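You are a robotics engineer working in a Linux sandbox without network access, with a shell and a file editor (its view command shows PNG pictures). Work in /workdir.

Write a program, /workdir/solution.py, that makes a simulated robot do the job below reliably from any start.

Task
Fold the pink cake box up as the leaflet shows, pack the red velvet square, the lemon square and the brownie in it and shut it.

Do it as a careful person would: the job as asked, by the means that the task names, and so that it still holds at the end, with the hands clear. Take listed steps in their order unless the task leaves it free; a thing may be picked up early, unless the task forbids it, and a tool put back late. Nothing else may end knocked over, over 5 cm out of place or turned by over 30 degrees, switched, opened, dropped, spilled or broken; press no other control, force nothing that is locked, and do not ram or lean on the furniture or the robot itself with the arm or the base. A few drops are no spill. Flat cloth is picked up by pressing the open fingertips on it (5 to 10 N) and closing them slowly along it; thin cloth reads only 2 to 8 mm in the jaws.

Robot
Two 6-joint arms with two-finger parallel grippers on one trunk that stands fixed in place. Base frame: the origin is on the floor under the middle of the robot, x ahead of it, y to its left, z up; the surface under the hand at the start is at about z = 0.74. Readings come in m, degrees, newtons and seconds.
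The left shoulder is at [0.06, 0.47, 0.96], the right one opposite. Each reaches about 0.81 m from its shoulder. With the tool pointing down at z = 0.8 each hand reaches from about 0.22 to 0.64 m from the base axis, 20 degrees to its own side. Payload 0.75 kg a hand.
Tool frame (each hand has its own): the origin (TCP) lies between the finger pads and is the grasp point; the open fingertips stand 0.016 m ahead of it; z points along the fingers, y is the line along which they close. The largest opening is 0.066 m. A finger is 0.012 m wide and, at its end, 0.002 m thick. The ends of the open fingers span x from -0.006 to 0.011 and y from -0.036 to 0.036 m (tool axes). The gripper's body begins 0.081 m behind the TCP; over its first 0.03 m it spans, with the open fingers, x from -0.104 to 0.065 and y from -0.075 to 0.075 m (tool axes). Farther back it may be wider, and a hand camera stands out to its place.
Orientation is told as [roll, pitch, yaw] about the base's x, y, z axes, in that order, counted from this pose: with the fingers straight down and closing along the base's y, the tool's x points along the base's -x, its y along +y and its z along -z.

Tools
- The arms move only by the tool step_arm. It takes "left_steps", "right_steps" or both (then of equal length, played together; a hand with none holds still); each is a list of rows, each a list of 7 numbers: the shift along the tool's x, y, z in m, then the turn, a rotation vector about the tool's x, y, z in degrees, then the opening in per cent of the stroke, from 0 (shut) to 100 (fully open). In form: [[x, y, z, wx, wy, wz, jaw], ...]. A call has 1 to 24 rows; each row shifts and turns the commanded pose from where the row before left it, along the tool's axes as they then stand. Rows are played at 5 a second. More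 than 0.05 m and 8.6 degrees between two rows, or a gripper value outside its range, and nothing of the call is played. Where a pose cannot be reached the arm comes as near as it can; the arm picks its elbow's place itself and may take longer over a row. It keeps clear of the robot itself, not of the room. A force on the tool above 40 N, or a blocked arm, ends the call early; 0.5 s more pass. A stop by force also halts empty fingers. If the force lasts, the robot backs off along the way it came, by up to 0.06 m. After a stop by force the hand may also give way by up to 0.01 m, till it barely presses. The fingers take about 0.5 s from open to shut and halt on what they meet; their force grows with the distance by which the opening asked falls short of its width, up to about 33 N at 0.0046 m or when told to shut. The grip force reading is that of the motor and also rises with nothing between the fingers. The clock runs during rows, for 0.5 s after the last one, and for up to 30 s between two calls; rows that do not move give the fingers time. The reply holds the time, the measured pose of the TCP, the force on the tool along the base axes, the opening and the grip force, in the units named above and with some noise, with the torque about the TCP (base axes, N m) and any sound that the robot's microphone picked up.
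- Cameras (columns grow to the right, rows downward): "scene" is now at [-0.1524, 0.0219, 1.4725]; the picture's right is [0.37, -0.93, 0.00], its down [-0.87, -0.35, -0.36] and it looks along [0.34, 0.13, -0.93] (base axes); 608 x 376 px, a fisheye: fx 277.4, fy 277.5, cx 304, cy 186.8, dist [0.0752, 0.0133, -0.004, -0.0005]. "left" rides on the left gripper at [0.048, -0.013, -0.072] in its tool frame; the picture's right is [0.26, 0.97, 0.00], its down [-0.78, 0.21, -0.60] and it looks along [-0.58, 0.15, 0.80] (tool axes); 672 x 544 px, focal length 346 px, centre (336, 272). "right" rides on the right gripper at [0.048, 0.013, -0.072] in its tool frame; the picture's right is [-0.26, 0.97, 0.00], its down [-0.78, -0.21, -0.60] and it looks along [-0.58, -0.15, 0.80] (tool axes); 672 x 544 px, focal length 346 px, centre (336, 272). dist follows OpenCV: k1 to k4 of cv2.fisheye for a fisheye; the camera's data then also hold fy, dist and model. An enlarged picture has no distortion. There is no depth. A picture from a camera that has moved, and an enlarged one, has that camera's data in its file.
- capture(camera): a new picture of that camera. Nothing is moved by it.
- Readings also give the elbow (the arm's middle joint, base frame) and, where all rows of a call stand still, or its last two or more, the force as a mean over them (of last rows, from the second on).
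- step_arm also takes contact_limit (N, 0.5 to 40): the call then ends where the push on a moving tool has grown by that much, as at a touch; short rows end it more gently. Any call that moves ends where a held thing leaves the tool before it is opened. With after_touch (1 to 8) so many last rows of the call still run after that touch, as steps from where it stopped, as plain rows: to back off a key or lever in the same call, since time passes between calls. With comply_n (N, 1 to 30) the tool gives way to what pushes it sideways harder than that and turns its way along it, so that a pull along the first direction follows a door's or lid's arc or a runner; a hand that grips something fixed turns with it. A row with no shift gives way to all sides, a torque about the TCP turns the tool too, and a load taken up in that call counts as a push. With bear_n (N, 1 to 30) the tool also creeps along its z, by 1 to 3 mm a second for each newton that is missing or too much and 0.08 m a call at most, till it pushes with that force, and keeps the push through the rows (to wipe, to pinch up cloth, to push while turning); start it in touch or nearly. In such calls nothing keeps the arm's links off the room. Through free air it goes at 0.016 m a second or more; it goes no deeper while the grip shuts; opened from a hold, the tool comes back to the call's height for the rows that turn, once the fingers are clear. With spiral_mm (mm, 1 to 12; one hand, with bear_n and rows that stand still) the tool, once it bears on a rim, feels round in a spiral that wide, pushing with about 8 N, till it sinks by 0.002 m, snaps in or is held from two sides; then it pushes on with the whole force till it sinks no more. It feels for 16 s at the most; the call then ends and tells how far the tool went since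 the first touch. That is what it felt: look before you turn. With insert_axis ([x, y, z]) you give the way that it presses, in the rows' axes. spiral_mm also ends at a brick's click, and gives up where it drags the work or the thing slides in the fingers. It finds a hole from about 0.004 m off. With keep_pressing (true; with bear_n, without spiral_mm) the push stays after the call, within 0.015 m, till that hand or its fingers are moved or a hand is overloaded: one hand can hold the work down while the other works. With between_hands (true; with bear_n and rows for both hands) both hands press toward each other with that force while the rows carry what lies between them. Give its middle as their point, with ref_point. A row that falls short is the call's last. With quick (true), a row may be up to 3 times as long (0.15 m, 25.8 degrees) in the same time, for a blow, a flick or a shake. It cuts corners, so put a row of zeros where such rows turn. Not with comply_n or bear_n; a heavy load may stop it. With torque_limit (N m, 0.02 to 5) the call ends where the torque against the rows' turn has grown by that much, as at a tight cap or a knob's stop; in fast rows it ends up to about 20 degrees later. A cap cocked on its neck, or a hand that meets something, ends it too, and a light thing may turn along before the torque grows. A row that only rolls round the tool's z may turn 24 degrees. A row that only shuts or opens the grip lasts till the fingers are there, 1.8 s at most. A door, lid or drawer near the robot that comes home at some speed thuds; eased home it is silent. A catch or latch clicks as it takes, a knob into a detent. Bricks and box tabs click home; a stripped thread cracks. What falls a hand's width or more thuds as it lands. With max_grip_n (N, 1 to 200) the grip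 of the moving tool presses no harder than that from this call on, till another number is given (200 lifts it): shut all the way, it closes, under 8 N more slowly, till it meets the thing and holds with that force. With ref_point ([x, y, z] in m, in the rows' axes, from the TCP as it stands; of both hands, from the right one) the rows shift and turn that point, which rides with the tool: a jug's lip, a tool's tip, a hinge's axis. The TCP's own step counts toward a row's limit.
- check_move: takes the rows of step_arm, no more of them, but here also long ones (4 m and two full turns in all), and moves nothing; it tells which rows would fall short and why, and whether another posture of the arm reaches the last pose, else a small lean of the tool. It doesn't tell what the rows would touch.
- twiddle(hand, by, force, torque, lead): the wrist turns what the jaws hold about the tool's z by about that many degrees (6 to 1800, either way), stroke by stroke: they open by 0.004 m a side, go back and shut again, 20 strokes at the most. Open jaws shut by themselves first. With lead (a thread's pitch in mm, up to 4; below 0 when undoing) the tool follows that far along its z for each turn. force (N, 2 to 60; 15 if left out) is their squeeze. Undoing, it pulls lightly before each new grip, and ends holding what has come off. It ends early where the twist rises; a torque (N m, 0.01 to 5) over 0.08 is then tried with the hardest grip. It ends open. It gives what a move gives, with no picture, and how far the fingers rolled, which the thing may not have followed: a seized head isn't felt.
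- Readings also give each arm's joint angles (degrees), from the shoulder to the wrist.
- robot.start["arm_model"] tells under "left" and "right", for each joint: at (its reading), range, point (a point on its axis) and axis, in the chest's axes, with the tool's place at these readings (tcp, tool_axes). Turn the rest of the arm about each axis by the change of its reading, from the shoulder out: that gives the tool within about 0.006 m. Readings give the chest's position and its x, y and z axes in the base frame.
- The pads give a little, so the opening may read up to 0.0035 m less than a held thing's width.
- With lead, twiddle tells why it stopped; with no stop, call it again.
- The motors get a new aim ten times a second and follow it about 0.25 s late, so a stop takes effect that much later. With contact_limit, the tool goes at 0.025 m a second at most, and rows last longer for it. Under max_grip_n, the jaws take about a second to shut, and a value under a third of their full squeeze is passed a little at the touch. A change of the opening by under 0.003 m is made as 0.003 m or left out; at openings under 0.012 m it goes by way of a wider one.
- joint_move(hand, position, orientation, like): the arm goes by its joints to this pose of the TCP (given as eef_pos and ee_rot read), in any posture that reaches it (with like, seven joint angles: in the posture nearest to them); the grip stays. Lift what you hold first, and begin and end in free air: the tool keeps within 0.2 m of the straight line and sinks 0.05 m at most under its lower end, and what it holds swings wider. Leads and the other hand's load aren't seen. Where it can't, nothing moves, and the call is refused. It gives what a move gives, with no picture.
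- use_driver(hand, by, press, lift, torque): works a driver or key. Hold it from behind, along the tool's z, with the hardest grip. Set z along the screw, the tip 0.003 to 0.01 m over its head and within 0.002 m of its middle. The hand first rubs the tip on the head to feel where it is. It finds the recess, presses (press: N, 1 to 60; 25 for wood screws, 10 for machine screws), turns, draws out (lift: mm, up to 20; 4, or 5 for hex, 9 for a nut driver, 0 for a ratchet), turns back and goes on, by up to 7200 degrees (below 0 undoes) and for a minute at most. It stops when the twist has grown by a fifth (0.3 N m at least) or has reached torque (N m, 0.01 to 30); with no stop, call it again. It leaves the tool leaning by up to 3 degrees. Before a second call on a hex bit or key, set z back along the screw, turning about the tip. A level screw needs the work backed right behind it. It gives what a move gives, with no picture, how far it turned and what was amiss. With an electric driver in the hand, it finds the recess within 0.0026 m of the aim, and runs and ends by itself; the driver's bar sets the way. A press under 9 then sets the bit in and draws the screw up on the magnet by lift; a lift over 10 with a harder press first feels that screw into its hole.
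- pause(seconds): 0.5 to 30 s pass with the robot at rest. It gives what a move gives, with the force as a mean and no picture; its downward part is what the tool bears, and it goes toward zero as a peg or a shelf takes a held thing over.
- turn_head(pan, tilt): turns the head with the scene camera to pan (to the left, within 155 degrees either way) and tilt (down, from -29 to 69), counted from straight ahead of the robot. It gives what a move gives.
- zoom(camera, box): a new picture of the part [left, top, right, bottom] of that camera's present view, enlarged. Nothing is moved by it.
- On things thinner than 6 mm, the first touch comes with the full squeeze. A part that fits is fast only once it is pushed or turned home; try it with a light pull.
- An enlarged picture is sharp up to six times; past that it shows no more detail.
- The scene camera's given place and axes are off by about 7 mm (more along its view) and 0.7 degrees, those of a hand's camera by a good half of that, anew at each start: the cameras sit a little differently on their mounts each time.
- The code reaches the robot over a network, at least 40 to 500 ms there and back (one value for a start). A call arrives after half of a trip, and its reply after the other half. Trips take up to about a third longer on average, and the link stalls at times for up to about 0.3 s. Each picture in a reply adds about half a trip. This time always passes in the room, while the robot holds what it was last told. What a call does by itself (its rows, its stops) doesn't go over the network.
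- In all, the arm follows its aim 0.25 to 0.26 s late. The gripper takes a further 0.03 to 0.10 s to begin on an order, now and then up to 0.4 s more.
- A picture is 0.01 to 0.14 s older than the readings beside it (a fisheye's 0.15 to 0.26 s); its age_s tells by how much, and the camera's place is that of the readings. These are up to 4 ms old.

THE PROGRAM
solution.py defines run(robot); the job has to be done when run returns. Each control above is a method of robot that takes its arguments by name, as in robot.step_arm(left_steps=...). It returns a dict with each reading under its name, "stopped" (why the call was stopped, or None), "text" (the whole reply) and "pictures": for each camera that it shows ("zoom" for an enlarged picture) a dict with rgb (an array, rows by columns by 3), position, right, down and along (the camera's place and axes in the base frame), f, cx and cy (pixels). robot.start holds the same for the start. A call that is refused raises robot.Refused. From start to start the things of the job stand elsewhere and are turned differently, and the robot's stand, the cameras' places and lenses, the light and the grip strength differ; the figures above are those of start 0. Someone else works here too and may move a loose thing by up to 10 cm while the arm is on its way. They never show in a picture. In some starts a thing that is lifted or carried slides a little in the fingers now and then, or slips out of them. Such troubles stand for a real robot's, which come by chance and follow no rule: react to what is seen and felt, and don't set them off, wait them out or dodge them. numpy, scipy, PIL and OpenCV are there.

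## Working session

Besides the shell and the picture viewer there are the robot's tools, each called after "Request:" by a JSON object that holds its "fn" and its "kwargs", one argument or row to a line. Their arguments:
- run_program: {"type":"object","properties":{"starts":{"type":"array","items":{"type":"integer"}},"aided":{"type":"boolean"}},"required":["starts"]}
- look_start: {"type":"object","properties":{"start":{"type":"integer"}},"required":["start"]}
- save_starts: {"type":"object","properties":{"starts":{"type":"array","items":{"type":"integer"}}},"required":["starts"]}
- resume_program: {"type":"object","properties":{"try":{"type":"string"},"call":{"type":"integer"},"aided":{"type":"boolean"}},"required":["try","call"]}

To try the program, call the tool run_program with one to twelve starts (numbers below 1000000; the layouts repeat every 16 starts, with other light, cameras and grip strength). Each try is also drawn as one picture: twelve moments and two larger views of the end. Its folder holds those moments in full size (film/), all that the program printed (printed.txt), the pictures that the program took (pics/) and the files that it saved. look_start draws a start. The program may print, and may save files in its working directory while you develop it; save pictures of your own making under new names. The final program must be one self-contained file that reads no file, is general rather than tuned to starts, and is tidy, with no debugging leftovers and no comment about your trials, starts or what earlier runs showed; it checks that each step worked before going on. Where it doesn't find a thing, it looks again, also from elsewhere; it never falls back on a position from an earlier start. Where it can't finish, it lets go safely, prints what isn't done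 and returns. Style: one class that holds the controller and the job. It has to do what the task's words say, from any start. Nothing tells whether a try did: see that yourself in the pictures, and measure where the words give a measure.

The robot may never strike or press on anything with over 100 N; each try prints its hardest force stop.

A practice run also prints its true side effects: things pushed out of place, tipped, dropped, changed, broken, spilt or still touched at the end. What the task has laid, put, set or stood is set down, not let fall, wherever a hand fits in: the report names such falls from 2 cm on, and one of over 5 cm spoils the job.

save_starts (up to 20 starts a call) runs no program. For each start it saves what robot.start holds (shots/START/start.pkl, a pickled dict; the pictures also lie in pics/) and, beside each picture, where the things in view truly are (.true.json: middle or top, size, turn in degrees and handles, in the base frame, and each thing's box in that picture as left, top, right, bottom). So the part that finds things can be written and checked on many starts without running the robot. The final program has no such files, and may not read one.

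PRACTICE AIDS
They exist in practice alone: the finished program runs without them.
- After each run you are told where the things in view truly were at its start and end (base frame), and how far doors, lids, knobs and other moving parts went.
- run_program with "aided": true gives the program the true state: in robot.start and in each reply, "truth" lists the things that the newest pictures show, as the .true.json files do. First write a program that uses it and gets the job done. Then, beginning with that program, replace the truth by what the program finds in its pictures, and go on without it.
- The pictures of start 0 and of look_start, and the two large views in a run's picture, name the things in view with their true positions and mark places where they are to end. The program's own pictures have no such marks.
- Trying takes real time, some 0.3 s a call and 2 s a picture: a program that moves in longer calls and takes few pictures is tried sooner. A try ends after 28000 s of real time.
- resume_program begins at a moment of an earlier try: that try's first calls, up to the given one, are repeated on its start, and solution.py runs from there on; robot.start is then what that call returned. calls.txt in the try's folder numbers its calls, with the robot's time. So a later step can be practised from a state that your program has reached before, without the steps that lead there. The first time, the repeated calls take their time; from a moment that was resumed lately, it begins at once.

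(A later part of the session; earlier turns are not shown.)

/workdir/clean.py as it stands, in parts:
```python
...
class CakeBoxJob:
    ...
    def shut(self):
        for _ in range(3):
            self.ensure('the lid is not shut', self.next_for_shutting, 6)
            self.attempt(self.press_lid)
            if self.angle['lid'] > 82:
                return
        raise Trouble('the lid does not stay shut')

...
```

Request:
{"fn": "run_program", "kwargs": {
  "starts": [2,12,14,7,19,27,16,21],
  "aided": true
}}

```text
start 2: the program ran to its end; ended at 1241 s after 575 calls; force stops 0; side effects: none; picture: runs/110_start2/film.png
truly, at the start (base frame, m): pink cake box middle [0.331, 0.067, 0.741], turned -70.0 degrees; red velvet square middle [0.415, 0.312, 0.755], turned -31.0 degrees; pink cake box inside top [0.335, 0.068, 0.743], turned -70.0 degrees; lemon square middle [0.556, 0.323, 0.754], turned -55.0 degrees; brownie middle [0.433, -0.281, 0.752], turned 74.0 degrees; pink cake box right front ear middle [0.306, -0.074, 0.741], turned to -0.0 degrees (shut 90.0, open 0.0); pink cake box front wall middle [0.263, 0.042, 0.741], turned to -0.0 degrees (shut 90.0, open 0.0); pink cake box right outer wall middle [0.377, -0.063, 0.741], turned to -0.0 degrees (shut 90.0, open 0.0); pink cake box right wall top middle [0.388, -0.093, 0.741], turned to -0.0 degrees (shut 90.0, open 0.0); pink cake box left lid wing middle [0.427, 0.226, 0.741], turned to 0.0 degrees (shut 90.0, open 0.0); pink cake box left back ear middle [0.356, 0.207, 0.741], turned to 0.0 degrees (shut 90.0, open 0.0); pink cake box right inner wall middle [0.399, -0.123, 0.741], turned to -0.0 degrees (shut 90.0, open 0.0); pink cake box left inner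 wall middle [0.263, 0.256, 0.741], turned to -0.0 degrees (shut 90.0, open 0.0); pink cake box left wall top middle [0.274, 0.227, 0.741], turned to -0.0 degrees (shut 90.0, open 0.0); pink cake box right back ear middle [0.44, -0.026, 0.741], turned to 0.0 degrees (shut 90.0, open 0.0); pink cake box left outer wall middle [0.285, 0.196, 0.741], turned to -0.0 degrees (shut 90.0, open 0.0)
truly, at the end (base frame, m): pink cake box middle [0.36, -0.029, 0.741], turned -92.0 degrees; butter cube middle [0.315, -0.433, 0.757], turned -85.0 degrees; butter plate middle [0.315, -0.46, 0.744], turned -90.0 degrees; butter cube middle [0.315, -0.487, 0.757], turned -94.0 degrees; creaming paddle middle [0.445, -0.46, 0.786], turned 0.0 degrees; push pop lid middle [0.43, 0.473, 0.754], turned -90.0 degrees; pink cake box right wall top middle [0.356, -0.135, 0.8], turned to 86.2 degrees (shut 90.0, open 0.0); swirl-topped sponge middle [0.437, 0.572, 0.766], turned -90.0 degrees; pink cake box right outer wall middle [0.356, -0.138, 0.771], turned to 89.5 degrees (shut 90.0, open 0.0); pink cake box right front ear middle [0.331, -0.134, 0.769], turned to 89.3 degrees (shut 90.0, open 0.0); pink cake box right inner wall middle [0.357, -0.131, 0.772], turned to 93.0 degrees (shut 90.0, open 0.0); pink cake box right lid wing middle [0.359, -0.122, 0.777], turned to 103.3 degrees (shut 90.0, open 0.0); pink cake box left wall top middle [0.364, 0.076, 0.8], turned to 82.9 degrees (shut 90.0, open 0.0); round creaming tub middle [0.46, -0.63, 0.782], turned -90.0 degrees; pink cake box left outer wall middle [0.364, 0.079, 0.771], turned to 89.6 degrees (shut 90.0, open 0.0); pink cake box left front ear middle [0.339, 0.077, 0.769], turned to 89.3 degrees (shut 90.0, open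 0.0)
truly, parts that move: pink cake box right front ear turns from 90 (shut) to 0 (open) degrees: -0 at the start, -1.3 to 129.4 on the way, 89.3 at the end; pink cake box front wall turns from 90 (shut) to 0 (open) degrees: -0 at the start, -0 to 122.4 on the way, 90.5 at the end; pink cake box right outer wall turns from 90 (shut) to 0 (open) degrees: -0 at the start, -0.1 to 90.6 on the way, 89.5 at the end; pink cake box right wall top turns from 90 (shut) to 0 (open) degrees: -0 at the start, -1.4 to 104.9 on the way, 86.2 at the end; pink cake box left lid wing turns from 90 (shut) to 0 (open) degrees: 0 at the start, -0.3 to 172 on the way, 97.2 at the end; pink cake box left back ear turns from 90 (shut) to 0 (open) degrees: 0 at the start, -23.5 to 131.1 on the way, 89.3 at the end; pink cake box right inner wall turns from 90 (shut) to 0 (open) degrees: -0 at the start, -0 to 112.1 on the way, 93 at the end; pink cake box left inner wall turns from 90 (shut) to 0 (open) degrees: -0 at the start, -0 to 113.1 on the way, 96.3 at the end
b pacaB pacaR slbl prfr sqfr slbl prwi slbl prwi roba slbl foeaL foeaR prsiR prsiR slbl lisiR rosiR* prsiL lisiL rosiL* shbo stfr fofl shbo fowi pacaL pacaB spca pacaR gacaL gacaB tuwi tuwi shli [side view: lid 89 flap 87 (91.5)] prli [side view: lid 89 flap 89 (91.5)] end #575 sim 1240s real 1305s cpu 51s

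start 12: the program ran to its end; ended at 1327 s after 552 calls; force stops 0; side effects: none; picture: runs/110_start12/film.png
truly, at the start (base frame, m): pink cake box middle [0.322, -0.063, 0.741], turned -51.0 degrees; red velvet square middle [0.284, 0.225, 0.755], turned 105.0 degrees; pink cake box inside top [0.326, -0.061, 0.743], turned -51.0 degrees; lemon square middle [0.474, 0.258, 0.754], turned -20.0 degrees; brownie middle [0.246, -0.279, 0.752], turned -2.0 degrees; pink cake box right front ear middle [0.345, -0.204, 0.741], turned to -0.0 degrees (shut 90.0, open 0.0); pink cake box front wall middle [0.266, -0.109, 0.741], turned to -0.0 degrees (shut 90.0, open 0.0); pink cake box right outer wall middle [0.409, -0.17, 0.741], turned to -0.0 degrees (shut 90.0, open 0.0); pink cake box left back ear middle [0.299, 0.078, 0.741], turned to 0.0 degrees (shut 90.0, open 0.0); pink cake box left outer wall middle [0.236, 0.043, 0.741], turned to -0.0 degrees (shut 90.0, open 0.0); pink cake box left wall top middle [0.215, 0.068, 0.741], turned to -0.0 degrees (shut 90.0, open 0.0); pink cake box right wall top middle [0.43, -0.195, 0.741], turned to -0.0 degrees (shut 90.0, open 0.0); pink cake box left inner wall middle [0.195, 0.093, 0.741], turned to -0.0 degrees (shut 90.0, open 0.0); pink cake box left lid wing middle [0.359, 0.119, 0.741], turned to 0.0 degrees (shut 90.0, open 0.0); pink cake box right back ear middle [0.456, -0.114, 0.741], turned to 0.0 degrees (shut 90.0, open 0.0); pink cake box back wall middle [0.379, -0.017, 0.741], turned to -0.0 degrees (shut 90.0, open 0.0)
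truly, at the end (base frame, m): pink cake box middle [0.354, -0.004, 0.741], turned -85.0 degrees; push pop lid middle [0.38, 0.423, 0.754], turned -90.0 degrees; butter cube middle [0.265, -0.483, 0.757], turned -85.0 degrees; creaming paddle middle [0.395, -0.51, 0.786], turned 0.0 degrees; push pop lid middle [0.47, 0.423, 0.754], turned -90.0 degrees; swirl-topped sponge middle [0.387, 0.522, 0.766], turned -90.0 degrees; butter plate middle [0.265, -0.51, 0.744], turned -90.0 degrees; butter cube middle [0.265, -0.537, 0.757], turned -94.0 degrees; flat-topped sponge middle [0.463, 0.522, 0.761], turned -90.0 degrees; sponge board middle [0.425, 0.56, 0.744], turned -90.0 degrees; flat-topped sponge middle [0.387, 0.598, 0.761], turned -90.0 degrees; pink cake box left wall top middle [0.344, 0.1, 0.8], turned to 85.3 degrees (shut 90.0, open 0.0); pink cake box right wall top middle [0.364, -0.109, 0.8], turned to 84.2 degrees (shut 90.0, open 0.0); creaming tub lid middle [0.545, -0.515, 0.757], turned -90.0 degrees; pink cake box left outer wall middle [0.344, 0.104, 0.771], turned to 89.5 degrees (shut 90.0, open 0.0); pink cake box right front ear middle [0.338, -0.111, 0.769], turned to 89.3 degrees (shut 90.0, open 0.0)
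truly, parts that move: pink cake box right front ear turns from 90 (shut) to 0 (open) degrees: -0 at the start, -0 to 133.3 on the way, 89.3 at the end; pink cake box front wall turns from 90 (shut) to 0 (open) degrees: -0 at the start, -0 to 121.9 on the way, 90.5 at the end; pink cake box right outer wall turns from 90 (shut) to 0 (open) degrees: -0 at the start, -0.1 to 90.6 on the way, 89.5 at the end; pink cake box left back ear turns from 90 (shut) to 0 (open) degrees: 0 at the start, -24.4 to 130.5 on the way, 89.3 at the end; pink cake box left outer wall turns from 90 (shut) to 0 (open) degrees: -0 at the start, -0.1 to 90.6 on the way, 89.5 at the end; pink cake box left wall top turns from 90 (shut) to 0 (open) degrees: -0 at the start, -1.4 to 105 on the way, 85.3 at the end; pink cake box right wall top turns from 90 (shut) to 0 (open) degrees: -0 at the start, -1.4 to 104.4 on the way, 84.2 at the end; pink cake box left inner wall turns from 90 (shut) to 0 (open) degrees: -0 at the start, -0 to 113.3 on the way, 93.9 at the end
b pacaL pacaB pacaR slbl slbl prfr sqfr slbl prwi slbl prwi slbl roba slbl foeaL foeaR prsiR lisiR rosiR* prsiL lisiL rosiL* stfr fofl shbo fowi pacaL pacaB spca pacaR gacaL gacaB tuwi shli [side view: lid 89 flap 89 (91.5)] prli [side view: lid 86 flap 102 (91.5)] end #552 sim 1326s real 1328s cpu 51s

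start 14: the program ran to its end; ended at 1280 s after 639 calls; force stops 0; side effects: none; picture: runs/110_start14/film.png
truly, at the start (base frame, m): pink cake box middle [0.402, 0.035, 0.741], turned -88.0 degrees; red velvet square middle [0.496, 0.223, 0.755], turned -120.0 degrees; pink cake box inside top [0.406, 0.035, 0.743], turned -88.0 degrees; lemon square middle [0.522, 0.317, 0.754], turned -155.0 degrees; brownie middle [0.422, -0.312, 0.752], turned 91.0 degrees; pink cake box left wall top middle [0.395, 0.205, 0.741], turned to -0.0 degrees (shut 90.0, open 0.0); pink cake box left outer wall middle [0.397, 0.173, 0.741], turned to -0.0 degrees (shut 90.0, open 0.0); pink cake box left inner wall middle [0.394, 0.236, 0.741], turned to -0.0 degrees (shut 90.0, open 0.0); pink cake box left front ear middle [0.326, 0.156, 0.741], turned to -0.0 degrees (shut 90.0, open 0.0); pink cake box left back ear middle [0.468, 0.162, 0.741], turned to 0.0 degrees (shut 90.0, open 0.0); pink cake box right front ear middle [0.335, -0.091, 0.741], turned to -0.0 degrees (shut 90.0, open 0.0); pink cake box front wall middle [0.329, 0.033, 0.741], turned to -0.0 degrees (shut 90.0, open 0.0); pink cake box right outer wall middle [0.407, -0.102, 0.741], turned to -0.0 degrees (shut 90.0, open 0.0); pink cake box right wall top middle [0.408, -0.134, 0.741], turned to -0.0 degrees (shut 90.0, open 0.0); pink cake box left lid wing middle [0.541, 0.158, 0.741], turned to 0.0 degrees (shut 90.0, open 0.0); pink cake box back wall middle [0.475, 0.038, 0.741], turned to -0.0 degrees (shut 90.0, open 0.0)
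truly, at the end (base frame, m): pink cake box middle [0.357, 0.008, 0.741], turned -92.0 degrees; butter cube middle [0.315, -0.433, 0.757], turned -85.0 degrees; butter plate middle [0.315, -0.46, 0.744], turned -90.0 degrees; butter cube middle [0.315, -0.487, 0.757], turned -94.0 degrees; creaming paddle middle [0.445, -0.46, 0.786], turned 0.0 degrees; push pop lid middle [0.43, 0.473, 0.754], turned -90.0 degrees; swirl-topped sponge middle [0.437, 0.572, 0.766], turned -90.0 degrees; pink cake box left wall top middle [0.361, 0.113, 0.8], turned to 82.5 degrees (shut 90.0, open 0.0); pink cake box left outer wall middle [0.362, 0.116, 0.771], turned to 89.6 degrees (shut 90.0, open 0.0); pink cake box left front ear middle [0.336, 0.114, 0.769], turned to 89.3 degrees (shut 90.0, open 0.0); pink cake box right wall top middle [0.353, -0.097, 0.8], turned to 82.0 degrees (shut 90.0, open 0.0); pink cake box left inner wall middle [0.361, 0.109, 0.772], turned to 96.7 degrees (shut 90.0, open 0.0); pink cake box left lid wing middle [0.363, 0.101, 0.777], turned to 99.4 degrees (shut 90.0, open 0.0); pink cake box right outer wall middle [0.353, -0.101, 0.771], turned to 89.6 degrees (shut 90.0, open 0.0); pink cake box right front ear middle [0.327, -0.096, 0.769], turned to 89.3 degrees (shut 90.0, open 0.0); pink cake box right inner wall middle [0.353, -0.094, 0.772], turned to 97.2 degrees (shut 90.0, open 0.0)
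truly, parts that move: pink cake box left wall top turns from 90 (shut) to 0 (open) degrees: -0 at the start, -1.6 to 104.6 on the way, 82.5 at the end; pink cake box left outer wall turns from 90 (shut) to 0 (open) degrees: -0 at the start, -0.1 to 90.6 on the way, 89.6 at the end; pink cake box left inner wall turns from 90 (shut) to 0 (open) degrees: -0 at the start, -0 to 114.2 on the way, 96.7 at the end; pink cake box left front ear turns from 90 (shut) to 0 (open) degrees: -0 at the start, -0.4 to 137.2 on the way, 89.3 at the end; pink cake box left back ear turns from 90 (shut) to 0 (open) degrees: 0 at the start, -17.8 to 138.2 on the way, 89.3 at the end; pink cake box right front ear turns from 90 (shut) to 0 (open) degrees: -0 at the start, -0 to 125.5 on the way, 89.3 at the end; pink cake box front wall turns from 90 (shut) to 0 (open) degrees: -0 at the start, -0 to 122.4 on the way, 90.5 at the end; pink cake box right outer wall turns from 90 (shut) to 0 (open) degrees: -0 at the start, -0.1 to 90.6 on the way, 89.6 at the end
b pacaL pacaB pacaR slbl prfr slbl sqfr slbl prwi slbl prwi slbl roba slbl foeaL foeaR prsiR lisiR rosiR* prsiL lisiL rosiL* stfr fofl shbo fowi shbo pacaL pacaB spca pacaR gacaL gacaB tuwi shli [side view: lid 89 flap 88 (91.5)] prli [side view: lid 90 flap 89 (91.5)] end #639 sim 1279s real 1306s cpu 52s

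start 7: the program ran to its end; ended at 1294 s after 605 calls; force stops 0; side effects: none; picture: runs/110_start7/film.png
truly, at the start (base frame, m): pink cake box middle [0.347, -0.011, 0.741], turned -82.0 degrees; red velvet square middle [0.338, 0.334, 0.755], turned 145.0 degrees; pink cake box inside top [0.351, -0.011, 0.743], turned -82.0 degrees; lemon square middle [0.418, 0.264, 0.754], turned 124.0 degrees; brownie middle [0.433, -0.307, 0.752], turned -84.0 degrees; pink cake box front wall middle [0.275, -0.021, 0.741], turned to -0.0 degrees (shut 90.0, open 0.0); pink cake box right front ear middle [0.294, -0.144, 0.741], turned to -0.0 degrees (shut 90.0, open 0.0); pink cake box right outer wall middle [0.367, -0.147, 0.741], turned to -0.0 degrees (shut 90.0, open 0.0); pink cake box right wall top middle [0.371, -0.179, 0.741], turned to -0.0 degrees (shut 90.0, open 0.0); pink cake box back wall middle [0.42, -0.001, 0.741], turned to -0.0 degrees (shut 90.0, open 0.0); pink cake box right back ear middle [0.436, -0.124, 0.741], turned to 0.0 degrees (shut 90.0, open 0.0); pink cake box left front ear middle [0.259, 0.101, 0.741], turned to -0.0 degrees (shut 90.0, open 0.0); pink cake box right inner wall middle [0.376, -0.211, 0.741], turned to 0.0 degrees (shut 90.0, open 0.0); pink cake box left outer wall middle [0.328, 0.125, 0.741], turned to -0.0 degrees (shut 90.0, open 0.0); pink cake box left back ear middle [0.401, 0.121, 0.741], turned to 0.0 degrees (shut 90.0, open 0.0); pink cake box lid middle [0.491, 0.009, 0.741], turned to -0.0 degrees (shut 90.0, open 0.0)
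truly, at the end (base frame, m): pink cake box middle [0.369, 0.001, 0.741], turned -89.0 degrees; butter cube middle [0.315, -0.433, 0.757], turned -85.0 degrees; butter plate middle [0.315, -0.46, 0.744], turned -90.0 degrees; butter cube middle [0.315, -0.487, 0.757], turned -94.0 degrees; creaming paddle middle [0.445, -0.46, 0.786], turned 0.0 degrees; push pop lid middle [0.43, 0.473, 0.754], turned -90.0 degrees; swirl-topped sponge middle [0.437, 0.572, 0.766], turned -90.0 degrees; pink cake box right wall top middle [0.37, -0.104, 0.8], turned to 82.4 degrees (shut 90.0, open 0.0); pink cake box left wall top middle [0.368, 0.106, 0.8], turned to 81.8 degrees (shut 90.0, open 0.0); pink cake box right outer wall middle [0.37, -0.108, 0.771], turned to 89.6 degrees (shut 90.0, open 0.0); pink cake box left outer wall middle [0.368, 0.11, 0.771], turned to 89.6 degrees (shut 90.0, open 0.0); pink cake box right front ear middle [0.345, -0.104, 0.769], turned to 89.3 degrees (shut 90.0, open 0.0); pink cake box left front ear middle [0.342, 0.106, 0.769], turned to 89.3 degrees (shut 90.0, open 0.0); pink cake box right inner wall middle [0.37, -0.1, 0.772], turned to 96.8 degrees (shut 90.0, open 0.0); pink cake box left inner wall middle [0.368, 0.102, 0.772], turned to 97.4 degrees (shut 90.0, open 0.0); pink cake box right lid wing middle [0.372, -0.091, 0.777], turned to 103.3 degrees (shut 90.0, open 0.0)
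truly, parts that move: pink cake box front wall turns from 90 (shut) to 0 (open) degrees: -0 at the start, -0 to 122.3 on the way, 90.6 at the end; pink cake box right front ear turns from 90 (shut) to 0 (open) degrees: -0 at the start, -0 to 129.3 on the way, 89.3 at the end; pink cake box right outer wall turns from 90 (shut) to 0 (open) degrees: -0 at the start, -0.1 to 90.6 on the way, 89.6 at the end; pink cake box right wall top turns from 90 (shut) to 0 (open) degrees: -0 at the start, -1.4 to 102.2 on the way, 82.4 at the end; pink cake box back wall turns from 90 (shut) to 0 (open) degrees: -0 at the start, -0 to 95.5 on the way, 67.7 at the end; pink cake box right back ear turns from 90 (shut) to 0 (open) degrees: 0 at the start, -25.5 to 127.2 on the way, 89.3 at the end; pink cake box left front ear turns from 90 (shut) to 0 (open) degrees: -0 at the start, -0 to 141.2 on the way, 89.3 at the end; pink cake box right inner wall turns from 90 (shut) to 0 (open) degrees: 0 at the start, 0 to 115.3 on the way, 96.8 at the end
b pacaL pacaB slbl prfr sqfr slbl prwi slbl prwi slbl roba slbl foeaL foeaR prsiR prsiR slbl lisiR rosiR* prsiL lisiL rosiL* shbo stfr fofl fowi shbo pacaL pacaB spca pacaR gacaL gacaB tuwi shli [side view: lid 90 flap 87 (91.5)] prli [side view: lid 88 flap 90 (91.5)] end #605 sim 1294s real 1323s cpu 48s

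start 19: the program ran to its end; ended at 1409 s after 553 calls; force stops 0; side effects: none; picture: runs/110_start19/film.png
truly, at the start (base frame, m): pink cake box middle [0.35, -0.027, 0.741], turned -76.0 degrees; red velvet square middle [0.345, 0.232, 0.755], turned 17.0 degrees; pink cake box inside top [0.354, -0.026, 0.743], turned -76.0 degrees; lemon square middle [0.465, 0.226, 0.754], turned -23.0 degrees; brownie middle [0.602, -0.301, 0.752], turned 108.0 degrees; pink cake box right front ear middle [0.31, -0.165, 0.741], turned to -0.0 degrees (shut 90.0, open 0.0); pink cake box right outer wall middle [0.383, -0.161, 0.741], turned to 0.0 degrees (shut 90.0, open 0.0); pink cake box front wall middle [0.279, -0.045, 0.741], turned to 0.0 degrees (shut 90.0, open 0.0); pink cake box right wall top middle [0.391, -0.192, 0.741], turned to -0.0 degrees (shut 90.0, open 0.0); pink cake box right back ear middle [0.449, -0.131, 0.741], turned to 0.0 degrees (shut 90.0, open 0.0); pink cake box back wall middle [0.421, -0.01, 0.741], turned to -0.0 degrees (shut 90.0, open 0.0); pink cake box right inner wall middle [0.398, -0.223, 0.741], turned to -0.0 degrees (shut 90.0, open 0.0); pink cake box left wall top middle [0.31, 0.138, 0.741], turned to -0.0 degrees (shut 90.0, open 0.0); pink cake box left inner wall middle [0.302, 0.168, 0.741], turned to -0.0 degrees (shut 90.0, open 0.0); pink cake box left outer wall middle [0.317, 0.106, 0.741], turned to -0.0 degrees (shut 90.0, open 0.0); pink cake box left back ear middle [0.39, 0.11, 0.741], turned to 0.0 degrees (shut 90.0, open 0.0)
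truly, at the end (base frame, m): pink cake box middle [0.36, -0.001, 0.741], turned -90.0 degrees; push pop lid middle [0.43, 0.373, 0.754], turned -90.0 degrees; swirl-topped sponge middle [0.437, 0.472, 0.766], turned -90.0 degrees; butter cube middle [0.315, -0.533, 0.757], turned -85.0 degrees; push pop lid middle [0.52, 0.373, 0.754], turned -90.0 degrees; butter plate middle [0.315, -0.56, 0.744], turned -90.0 degrees; flat-topped sponge middle [0.437, 0.548, 0.761], turned -90.0 degrees; sponge board middle [0.475, 0.51, 0.744], turned -90.0 degrees; butter cube middle [0.315, -0.587, 0.757], turned -94.0 degrees; creaming paddle middle [0.445, -0.56, 0.786], turned 0.0 degrees; pink cake box left wall top middle [0.359, 0.104, 0.8], turned to 84.3 degrees (shut 90.0, open 0.0); pink cake box right wall top middle [0.36, -0.106, 0.8], turned to 83.6 degrees (shut 90.0, open 0.0); swirl-topped sponge middle [0.513, 0.548, 0.766], turned -90.0 degrees; pink cake box left outer wall middle [0.359, 0.107, 0.771], turned to 89.5 degrees (shut 90.0, open 0.0); pink cake box right outer wall middle [0.36, -0.11, 0.771], turned to 89.5 degrees (shut 90.0, open 0.0); pink cake box right front ear middle [0.335, -0.106, 0.769], turned to 89.3 degrees (shut 90.0, open 0.0)
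truly, parts that move: pink cake box right front ear turns from 90 (shut) to 0 (open) degrees: -0 at the start, -0.3 to 131.4 on the way, 89.3 at the end; pink cake box right outer wall turns from 90 (shut) to 0 (open) degrees: 0 at the start, -0.1 to 90.6 on the way, 89.5 at the end; pink cake box front wall turns from 90 (shut) to 0 (open) degrees: 0 at the start, 0 to 122.3 on the way, 89.1 at the end; pink cake box right wall top turns from 90 (shut) to 0 (open) degrees: -0 at the start, -1.5 to 105.7 on the way, 83.6 at the end; pink cake box right back ear turns from 90 (shut) to 0 (open) degrees: 0 at the start, -24 to 135.2 on the way, 89.3 at the end; pink cake box back wall turns from 90 (shut) to 0 (open) degrees: -0 at the start, -0 to 92.9 on the way, 91.3 at the end; pink cake box right inner wall turns from 90 (shut) to 0 (open) degrees: -0 at the start, -0 to 114 on the way, 95.6 at the end; pink cake box left wall top turns from 90 (shut) to 0 (open) degrees: -0 at the start, -1.4 to 105.7 on the way, 84.3 at the end
b pacaL pacaR slbl prfr sqfr slbl prwi prwi slbl roba slbl foeaL foeaR prsiR prsiR slbl lisiR rosiR* prsiL lisiL rosiL* shbo stfr fofl shbo fowi shbo pacaL pacaB spca pacaR gacaL gacaB tuwi shli [side view: lid 90 flap 88 (91.5)] prli [side view: lid 90 flap 90 (91.5)] end #553 sim 1408s real 1395s cpu 54s

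start 27: the program ran to its end; ended at 1296 s after 562 calls; force stops 0; side effects: none; picture: runs/110_start27/film.png
truly, at the start (base frame, m): pink cake box middle [0.319, -0.016, 0.741], turned -82.0 degrees; red velvet square middle [0.329, 0.267, 0.755], turned -53.0 degrees; pink cake box inside top [0.323, -0.016, 0.743], turned -82.0 degrees; lemon square middle [0.465, 0.267, 0.754], turned 84.0 degrees; brownie middle [0.424, -0.316, 0.752], turned -95.0 degrees; pink cake box right outer wall middle [0.338, -0.152, 0.741], turned to -0.0 degrees (shut 90.0, open 0.0); pink cake box right back ear middle [0.407, -0.129, 0.741], turned to 0.0 degrees (shut 90.0, open 0.0); pink cake box back wall middle [0.392, -0.006, 0.741], turned to -0.0 degrees (shut 90.0, open 0.0); pink cake box right front ear middle [0.266, -0.149, 0.741], turned to -0.0 degrees (shut 90.0, open 0.0); pink cake box right wall top middle [0.343, -0.184, 0.741], turned to -0.0 degrees (shut 90.0, open 0.0); pink cake box front wall middle [0.247, -0.026, 0.741], turned to -0.0 degrees (shut 90.0, open 0.0); pink cake box right inner wall middle [0.347, -0.216, 0.741], turned to 0.0 degrees (shut 90.0, open 0.0); pink cake box right lid wing middle [0.478, -0.113, 0.741], turned to 0.0 degrees (shut 90.0, open 0.0); pink cake box lid middle [0.462, 0.004, 0.741], turned to -0.0 degrees (shut 90.0, open 0.0); pink cake box left outer wall middle [0.3, 0.12, 0.741], turned to -0.0 degrees (shut 90.0, open 0.0); pink cake box left front ear middle [0.231, 0.096, 0.741], turned to -0.0 degrees (shut 90.0, open 0.0)
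truly, at the end (base frame, m): pink cake box middle [0.363, 0.01, 0.741], turned -90.0 degrees; push pop lid middle [0.38, 0.423, 0.754], turned -90.0 degrees; butter cube middle [0.265, -0.483, 0.757], turned -85.0 degrees; creaming paddle middle [0.395, -0.51, 0.786], turned 0.0 degrees; push pop lid middle [0.47, 0.423, 0.754], turned -90.0 degrees; swirl-topped sponge middle [0.387, 0.522, 0.766], turned -90.0 degrees; butter plate middle [0.265, -0.51, 0.744], turned -90.0 degrees; butter cube middle [0.265, -0.537, 0.757], turned -94.0 degrees; flat-topped sponge middle [0.463, 0.522, 0.761], turned -90.0 degrees; sponge board middle [0.425, 0.56, 0.744], turned -90.0 degrees; flat-topped sponge middle [0.387, 0.598, 0.761], turned -90.0 degrees; pink cake box left wall top middle [0.364, 0.115, 0.8], turned to 83.2 degrees (shut 90.0, open 0.0); pink cake box left outer wall middle [0.364, 0.119, 0.771], turned to 89.6 degrees (shut 90.0, open 0.0); pink cake box left front ear middle [0.338, 0.115, 0.769], turned to 89.3 degrees (shut 90.0, open 0.0); swirl-topped sponge middle [0.463, 0.598, 0.766], turned -90.0 degrees; pink cake box right wall top middle [0.362, -0.095, 0.8], turned to 80.5 degrees (shut 90.0, open 0.0)
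truly, parts that move: pink cake box right outer wall turns from 90 (shut) to 0 (open) degrees: -0 at the start, -0.1 to 90.6 on the way, 89.6 at the end; pink cake box right back ear turns from 90 (shut) to 0 (open) degrees: 0 at the start, -25.2 to 131.6 on the way, 89.4 at the end; pink cake box back wall turns from 90 (shut) to 0 (open) degrees: -0 at the start, -0 to 96.2 on the way, 68.9 at the end; pink cake box right front ear turns from 90 (shut) to 0 (open) degrees: -0 at the start, -0.3 to 129 on the way, 89.3 at the end; pink cake box right wall top turns from 90 (shut) to 0 (open) degrees: -0 at the start, -1.4 to 104.7 on the way, 80.5 at the end; pink cake box front wall turns from 90 (shut) to 0 (open) degrees: -0 at the start, -0 to 121.4 on the way, 90.6 at the end; pink cake box right inner wall turns from 90 (shut) to 0 (open) degrees: 0 at the start, 0 to 114.5 on the way, 98.7 at the end; pink cake box right lid wing turns from 90 (shut) to 0 (open) degrees: 0 at the start, -15.4 to 172 on the way, 103.3 at the end
b pacaL pacaB pacaR slbl prfr sqfr slbl prwi slbl prwi slbl roba slbl foeaL foeaR prsiR prsiR lisiR rosiR* prsiL lisiL rosiL* stfr fofl fowi shbo pacaL pacaB spca pacaR gacaB tuwi shli [side view: lid 90 flap 89 (91.5)] prli [side view: lid 90 flap 88 (91.5)] end #562 sim 1296s real 1306s cpu 50s

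start 16: the program ran to its end; ended at 1404 s after 608 calls; force stops 3, the hardest at 40 N; side effects: none; picture: runs/110_start16/film.png
truly, at the start (base frame, m): pink cake box middle [0.397, -0.014, 0.741], turned -79.0 degrees; red velvet square middle [0.295, 0.29, 0.755], turned 57.0 degrees; pink cake box inside top [0.401, -0.013, 0.743], turned -79.0 degrees; lemon square middle [0.461, 0.26, 0.754], turned -25.0 degrees; brownie middle [0.338, -0.296, 0.752], turned -91.0 degrees; pink cake box front wall middle [0.325, -0.028, 0.741], turned to -0.0 degrees (shut 90.0, open 0.0); pink cake box right front ear middle [0.351, -0.149, 0.741], turned to -0.0 degrees (shut 90.0, open 0.0); pink cake box right outer wall middle [0.423, -0.149, 0.741], turned to -0.0 degrees (shut 90.0, open 0.0); pink cake box right wall top middle [0.429, -0.18, 0.741], turned to -0.0 degrees (shut 90.0, open 0.0); pink cake box back wall middle [0.469, 0.0, 0.741], turned to -0.0 degrees (shut 90.0, open 0.0); pink cake box right back ear middle [0.491, -0.122, 0.741], turned to 0.0 degrees (shut 90.0, open 0.0); pink cake box left wall top middle [0.364, 0.153, 0.741], turned to -0.0 degrees (shut 90.0, open 0.0); pink cake box left inner wall middle [0.358, 0.184, 0.741], turned to 0.0 degrees (shut 90.0, open 0.0); pink cake box right inner wall middle [0.435, -0.211, 0.741], turned to 0.0 degrees (shut 90.0, open 0.0); pink cake box left front ear middle [0.303, 0.094, 0.741], turned to -0.0 degrees (shut 90.0, open 0.0); pink cake box left outer wall middle [0.371, 0.121, 0.741], turned to -0.0 degrees (shut 90.0, open 0.0)
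truly, at the end (base frame, m): pink cake box middle [0.369, 0.0, 0.741], turned -93.0 degrees; push pop lid middle [0.43, 0.423, 0.754], turned -90.0 degrees; butter cube middle [0.315, -0.483, 0.757], turned -85.0 degrees; butter plate middle [0.315, -0.51, 0.744], turned -90.0 degrees; butter cube middle [0.315, -0.537, 0.757], turned -94.0 degrees; creaming paddle middle [0.445, -0.51, 0.786], turned 0.0 degrees; swirl-topped sponge middle [0.437, 0.522, 0.766], turned -90.0 degrees; push pop lid middle [0.52, 0.423, 0.754], turned -90.0 degrees; flat-topped sponge middle [0.513, 0.522, 0.761], turned -90.0 degrees; sponge board middle [0.475, 0.56, 0.744], turned -90.0 degrees; flat-topped sponge middle [0.437, 0.598, 0.761], turned -90.0 degrees; pink cake box left wall top middle [0.374, 0.105, 0.8], turned to 81.1 degrees (shut 90.0, open 0.0); pink cake box right wall top middle [0.364, -0.105, 0.8], turned to 80.5 degrees (shut 90.0, open 0.0); pink cake box left outer wall middle [0.374, 0.108, 0.771], turned to 89.6 degrees (shut 90.0, open 0.0); pink cake box left front ear middle [0.348, 0.106, 0.769], turned to 89.3 degrees (shut 90.0, open 0.0); pink cake box right outer wall middle [0.364, -0.109, 0.771], turned to 89.6 degrees (shut 90.0, open 0.0)
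truly, parts that move: pink cake box front wall turns from 90 (shut) to 0 (open) degrees: -0 at the start, -0 to 122.2 on the way, 90.5 at the end; pink cake box right front ear turns from 90 (shut) to 0 (open) degrees: -0 at the start, -0.7 to 130.4 on the way, 89.3 at the end; pink cake box right outer wall turns from 90 (shut) to 0 (open) degrees: -0 at the start, -0.1 to 90.6 on the way, 89.6 at the end; pink cake box right wall top turns from 90 (shut) to 0 (open) degrees: -0 at the start, -1.1 to 106.3 on the way, 80.5 at the end; pink cake box back wall turns from 90 (shut) to 0 (open) degrees: -0 at the start, -0 to 92.9 on the way, 67 at the end; pink cake box right back ear turns from 90 (shut) to 0 (open) degrees: 0 at the start, -23 to 136.7 on the way, 89.4 at the end; pink cake box left wall top turns from 90 (shut) to 0 (open) degrees: -0 at the start, -0.8 to 106.8 on the way, 81.1 at the end; pink cake box left inner wall turns from 90 (shut) to 0 (open) degrees: 0 at the start, 0 to 113 on the way, 98.1 at the end
b pacaL [park_cake: the brownie was not between the fingers] pacaB pacaR slbl [prise_front: the arm was stopped: stopped in row 5 (left hand): the fo] prfr! [prise_front: the arm was stopped: stopped in row 3 (right hand): the f] prfr! slbl [squeeze_front: the arm was stopped: stopped in row 20 (left hand): the] sqfr! slbl sqfr slbl prwi prwi slbl roba slbl foeaL foeaR prsiR lisiR rosiR* prsiL lisiL rosiL* shbo stfr fofl fowi shbo pacaL pacaB spca pacaR gacaL gacaB tuwi shli [side view: lid 89 flap 89 (91.5)] prli [side view: lid 90 flap 88 (91.5)] end #608 sim 1403s real 1403s cpu 54s

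start 21: the program ran to its end; ended at 1250 s after 568 calls; force stops 1, the hardest at 40 N; side effects: none; picture: runs/110_start21/film.png
truly, at the start (base frame, m): pink cake box middle [0.335, 0.01, 0.741], turned -100.0 degrees; red velvet square middle [0.286, 0.252, 0.755], turned 4.0 degrees; pink cake box inside top [0.339, 0.009, 0.743], turned -100.0 degrees; lemon square middle [0.524, 0.233, 0.754], turned 53.0 degrees; brownie middle [0.48, -0.317, 0.752], turned -157.0 degrees; pink cake box left wall top middle [0.364, 0.177, 0.741], turned to -0.0 degrees (shut 90.0, open 0.0); pink cake box left inner wall middle [0.37, 0.208, 0.741], turned to -0.0 degrees (shut 90.0, open 0.0); pink cake box left outer wall middle [0.359, 0.145, 0.741], turned to -0.0 degrees (shut 90.0, open 0.0); pink cake box left back ear middle [0.427, 0.12, 0.741], turned to 0.0 degrees (shut 90.0, open 0.0); pink cake box left front ear middle [0.286, 0.144, 0.741], turned to -0.0 degrees (shut 90.0, open 0.0); pink cake box left lid wing middle [0.497, 0.101, 0.741], turned to 0.0 degrees (shut 90.0, open 0.0); pink cake box right outer wall middle [0.312, -0.126, 0.741], turned to -0.0 degrees (shut 90.0, open 0.0); pink cake box right back ear middle [0.384, -0.124, 0.741], turned to 0.0 degrees (shut 90.0, open 0.0); pink cake box right wall top middle [0.306, -0.157, 0.741], turned to -0.0 degrees (shut 90.0, open 0.0); pink cake box right front ear middle [0.244, -0.1, 0.741], turned to -0.0 degrees (shut 90.0, open 0.0); pink cake box right inner wall middle [0.301, -0.188, 0.741], turned to 0.0 degrees (shut 90.0, open 0.0)
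truly, at the end (base frame, m): pink cake box middle [0.365, 0.004, 0.741], turned -90.0 degrees; butter cube middle [0.315, -0.433, 0.757], turned -85.0 degrees; butter plate middle [0.315, -0.46, 0.744], turned -90.0 degrees; butter cube middle [0.315, -0.487, 0.757], turned -94.0 degrees; creaming paddle middle [0.445, -0.46, 0.786], turned 0.0 degrees; push pop lid middle [0.43, 0.473, 0.754], turned -90.0 degrees; swirl-topped sponge middle [0.437, 0.572, 0.766], turned -90.0 degrees; pink cake box left wall top middle [0.366, 0.109, 0.8], turned to 82.2 degrees (shut 90.0, open 0.0); pink cake box left outer wall middle [0.366, 0.112, 0.771], turned to 89.6 degrees (shut 90.0, open 0.0); pink cake box right wall top middle [0.364, -0.102, 0.8], turned to 82.1 degrees (shut 90.0, open 0.0); pink cake box left front ear middle [0.34, 0.109, 0.769], turned to 89.3 degrees (shut 90.0, open 0.0); pink cake box left inner wall middle [0.366, 0.105, 0.772], turned to 97.0 degrees (shut 90.0, open 0.0); pink cake box left lid wing middle [0.368, 0.097, 0.777], turned to 99.4 degrees (shut 90.0, open 0.0); pink cake box right outer wall middle [0.364, -0.105, 0.771], turned to 89.6 degrees (shut 90.0, open 0.0); pink cake box right front ear middle [0.339, -0.101, 0.769], turned to 89.3 degrees (shut 90.0, open 0.0); pink cake box right inner wall middle [0.364, -0.098, 0.772], turned to 97.1 degrees (shut 90.0, open 0.0)
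truly, parts that move: pink cake box left wall top turns from 90 (shut) to 0 (open) degrees: -0 at the start, -1.6 to 101.1 on the way, 82.2 at the end; pink cake box left inner wall turns from 90 (shut) to 0 (open) degrees: -0 at the start, -0 to 110.6 on the way, 97 at the end; pink cake box left outer wall turns from 90 (shut) to 0 (open) degrees: -0 at the start, -0.1 to 90.6 on the way, 89.6 at the end; pink cake box left back ear turns from 90 (shut) to 0 (open) degrees: 0 at the start, -22.6 to 99.1 on the way, 89.3 at the end; pink cake box left front ear turns from 90 (shut) to 0 (open) degrees: -0 at the start, -0 to 138.3 on the way, 89.3 at the end; pink cake box left lid wing turns from 90 (shut) to 0 (open) degrees: 0 at the start, 0 to 172 on the way, 99.4 at the end; pink cake box right outer wall turns from 90 (shut) to 0 (open) degrees: -0 at the start, -0 to 90.6 on the way, 89.6 at the end; pink cake box right back ear turns from 90 (shut) to 0 (open) degrees: 0 at the start, -22.6 to 130.6 on the way, 89.3 at the end
b pacaL pacaB pacaR slbl prfr [squeeze_front: the arm was stopped: stopped in row 17 (right hand): th] sqfr! slbl sqfr slbl prwi slbl prwi roba slbl foeaL foeaR prsiR lisiR rosiR* prsiL lisiL rosiL* stfr fofl fowi shbo pacaL pacaB spca pacaR gacaL gacaL tuwi shli [side view: lid 89 flap 90 (91.5)] prli [side view: lid 89 flap 88 (91.5)] end #568 sim 1249s real 1276s cpu 51s
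```

```bash
cd /workdir
head -20 runs/110_start16/log.txt | cut -c1-260; echo; sed -n 5,14p runs/110_start21/log.txt | cut -c1-260; echo; tail -22 runs/110_start21/log.txt | cut -c1-220
```

```text
#51  |  | 27,-14,11 off[-0.1  0.   0.2] 
#77 park_cake l |  | 27,-14,11 
     lem 194,237,-5 (191,235,-5)
park_cake: the brownie was not between the fingers
#85 park_cake b |  | 27,-14,11 
     bro -176,-330,-11 (?)
#109 park_cake r |  | 27,-14,11 
     red 262,257,-5 (262,256,-5)
#116 slide_blank |  | 7,-4,5 
prise_front: the arm was stopped: stopped in row 5 (left hand): the force on the tool passed its limit at 40 N (the readings are from after the stop); the commanded pose is now the measured one
#129 prise_front STOP#123(force stopped in row 5 (left hand): the force on the tool passed its limit at 40 N (the readings) |  | 10,-3,4 
prise_front: the arm was stopped: stopped in row 3 (right hand): the force on the tool passed its limit at 40 N (the readings are from after the stop); the commanded pose is now the measured one
#153 prise_front STOP#147(force stopped in row 3 (right hand): the force on the tool passed its limit at 40 N (the reading) | F17? | 19,-2,5 
#162 slide_blank |  | 3,0,3 
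squeeze_front: the arm was stopped: stopped in row 20 (left hand): the force on the tool passed its limit at 40 N (the readings are from after the stop); the commanded pose is now the measured one
#176 squeeze_front STOP#170(force stopped in row 20 (left hand): the force on the tool passed its limit at 40 N (the reading) | F41? | 46,3,6 
#187 slide_blank |  | 6,0,1 
#198 squeeze_front | F66? | 20,0,1 
#207 slide_blank |  | 1,0,0 
#219 prise_wing | Rw6? | 2,9,-1 

     bro 200,-321,4 (199,-320,4)
#108 park_cake r |  | -34,12,-9 
     red -61,320,15 (-57,319,15)
#115 slide_blank |  | -2,3,-2 
#137 prise_front | F25? | 5,2,-0 
squeeze_front: the arm was stopped: stopped in row 17 (right hand): the force on the tool passed its limit at 40 N (the readings are from after the stop); the commanded pose is now the measured one
#151 squeeze_front STOP#145(force stopped in row 17 (right hand): the force on the tool passed its limit at 40 N (the readin) STOP#146(lost) | F54 | 20,45,-5 
#160 slide_blank |  | 1,4,0 
#171 squeeze_front | F64 | 14,5,2 
#180 slide_blank |  | 0,1,1 

#391 stand_front | F91? Lfe89? Lbe89? Rbe89? | 2,-3,-4 
#403 fold_flap | fl65? Lw13 | -10,-6,-2 
#417 fold_wings | fl52? Lw54 Rw55 | -17,-6,-2 
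#430 shift_box |  | -1,0,0 
#452 pack_cake l |  | -1,0,0 
     lem 6,48,0 (5,48,-6)
#469 pack_cake b |  | -1,0,0 
     bro 7,-46,0 (6,-46,1)
#478 spread_cakes |  | -1,-1,0 
     red -36,340,5 (-34,338,5) | lem 9,61,-5 (6,61,-6) | bro 8,-52,2 (6,-52,1)
#500 pack_cake r |  | -1,-1,0 
     red 2,7,0 (-1,5,1)
#511 gather_cake l |  | 0,-2,0 
     red 2,6,0 (-1,7,1) | lem 9,56,-5 (6,57,-5) | bro 8,-53,2 (7,-53,1)
#522 gather_cake l |  | 0,0,-0 
     red 2,4,0 (-1,5,0) | lem 11,50,0 (8,48,-1) | bro 8,-53,3 (7,-52,1)
#544 tuck_wings | B89? Lw101 Li96 Rw105? | 1,8,1 
#555 shut_lid STOP#548(lost) | lid72? fl95? | -3,7,0 
     side view: lid 89 flap 90 (91.5)
#565 press_lid | lid77? | -3,7,0 
     side view: lid 89 flap 88 (91.5)
end #568 sim 1249s real 1276s cpu 51s
```

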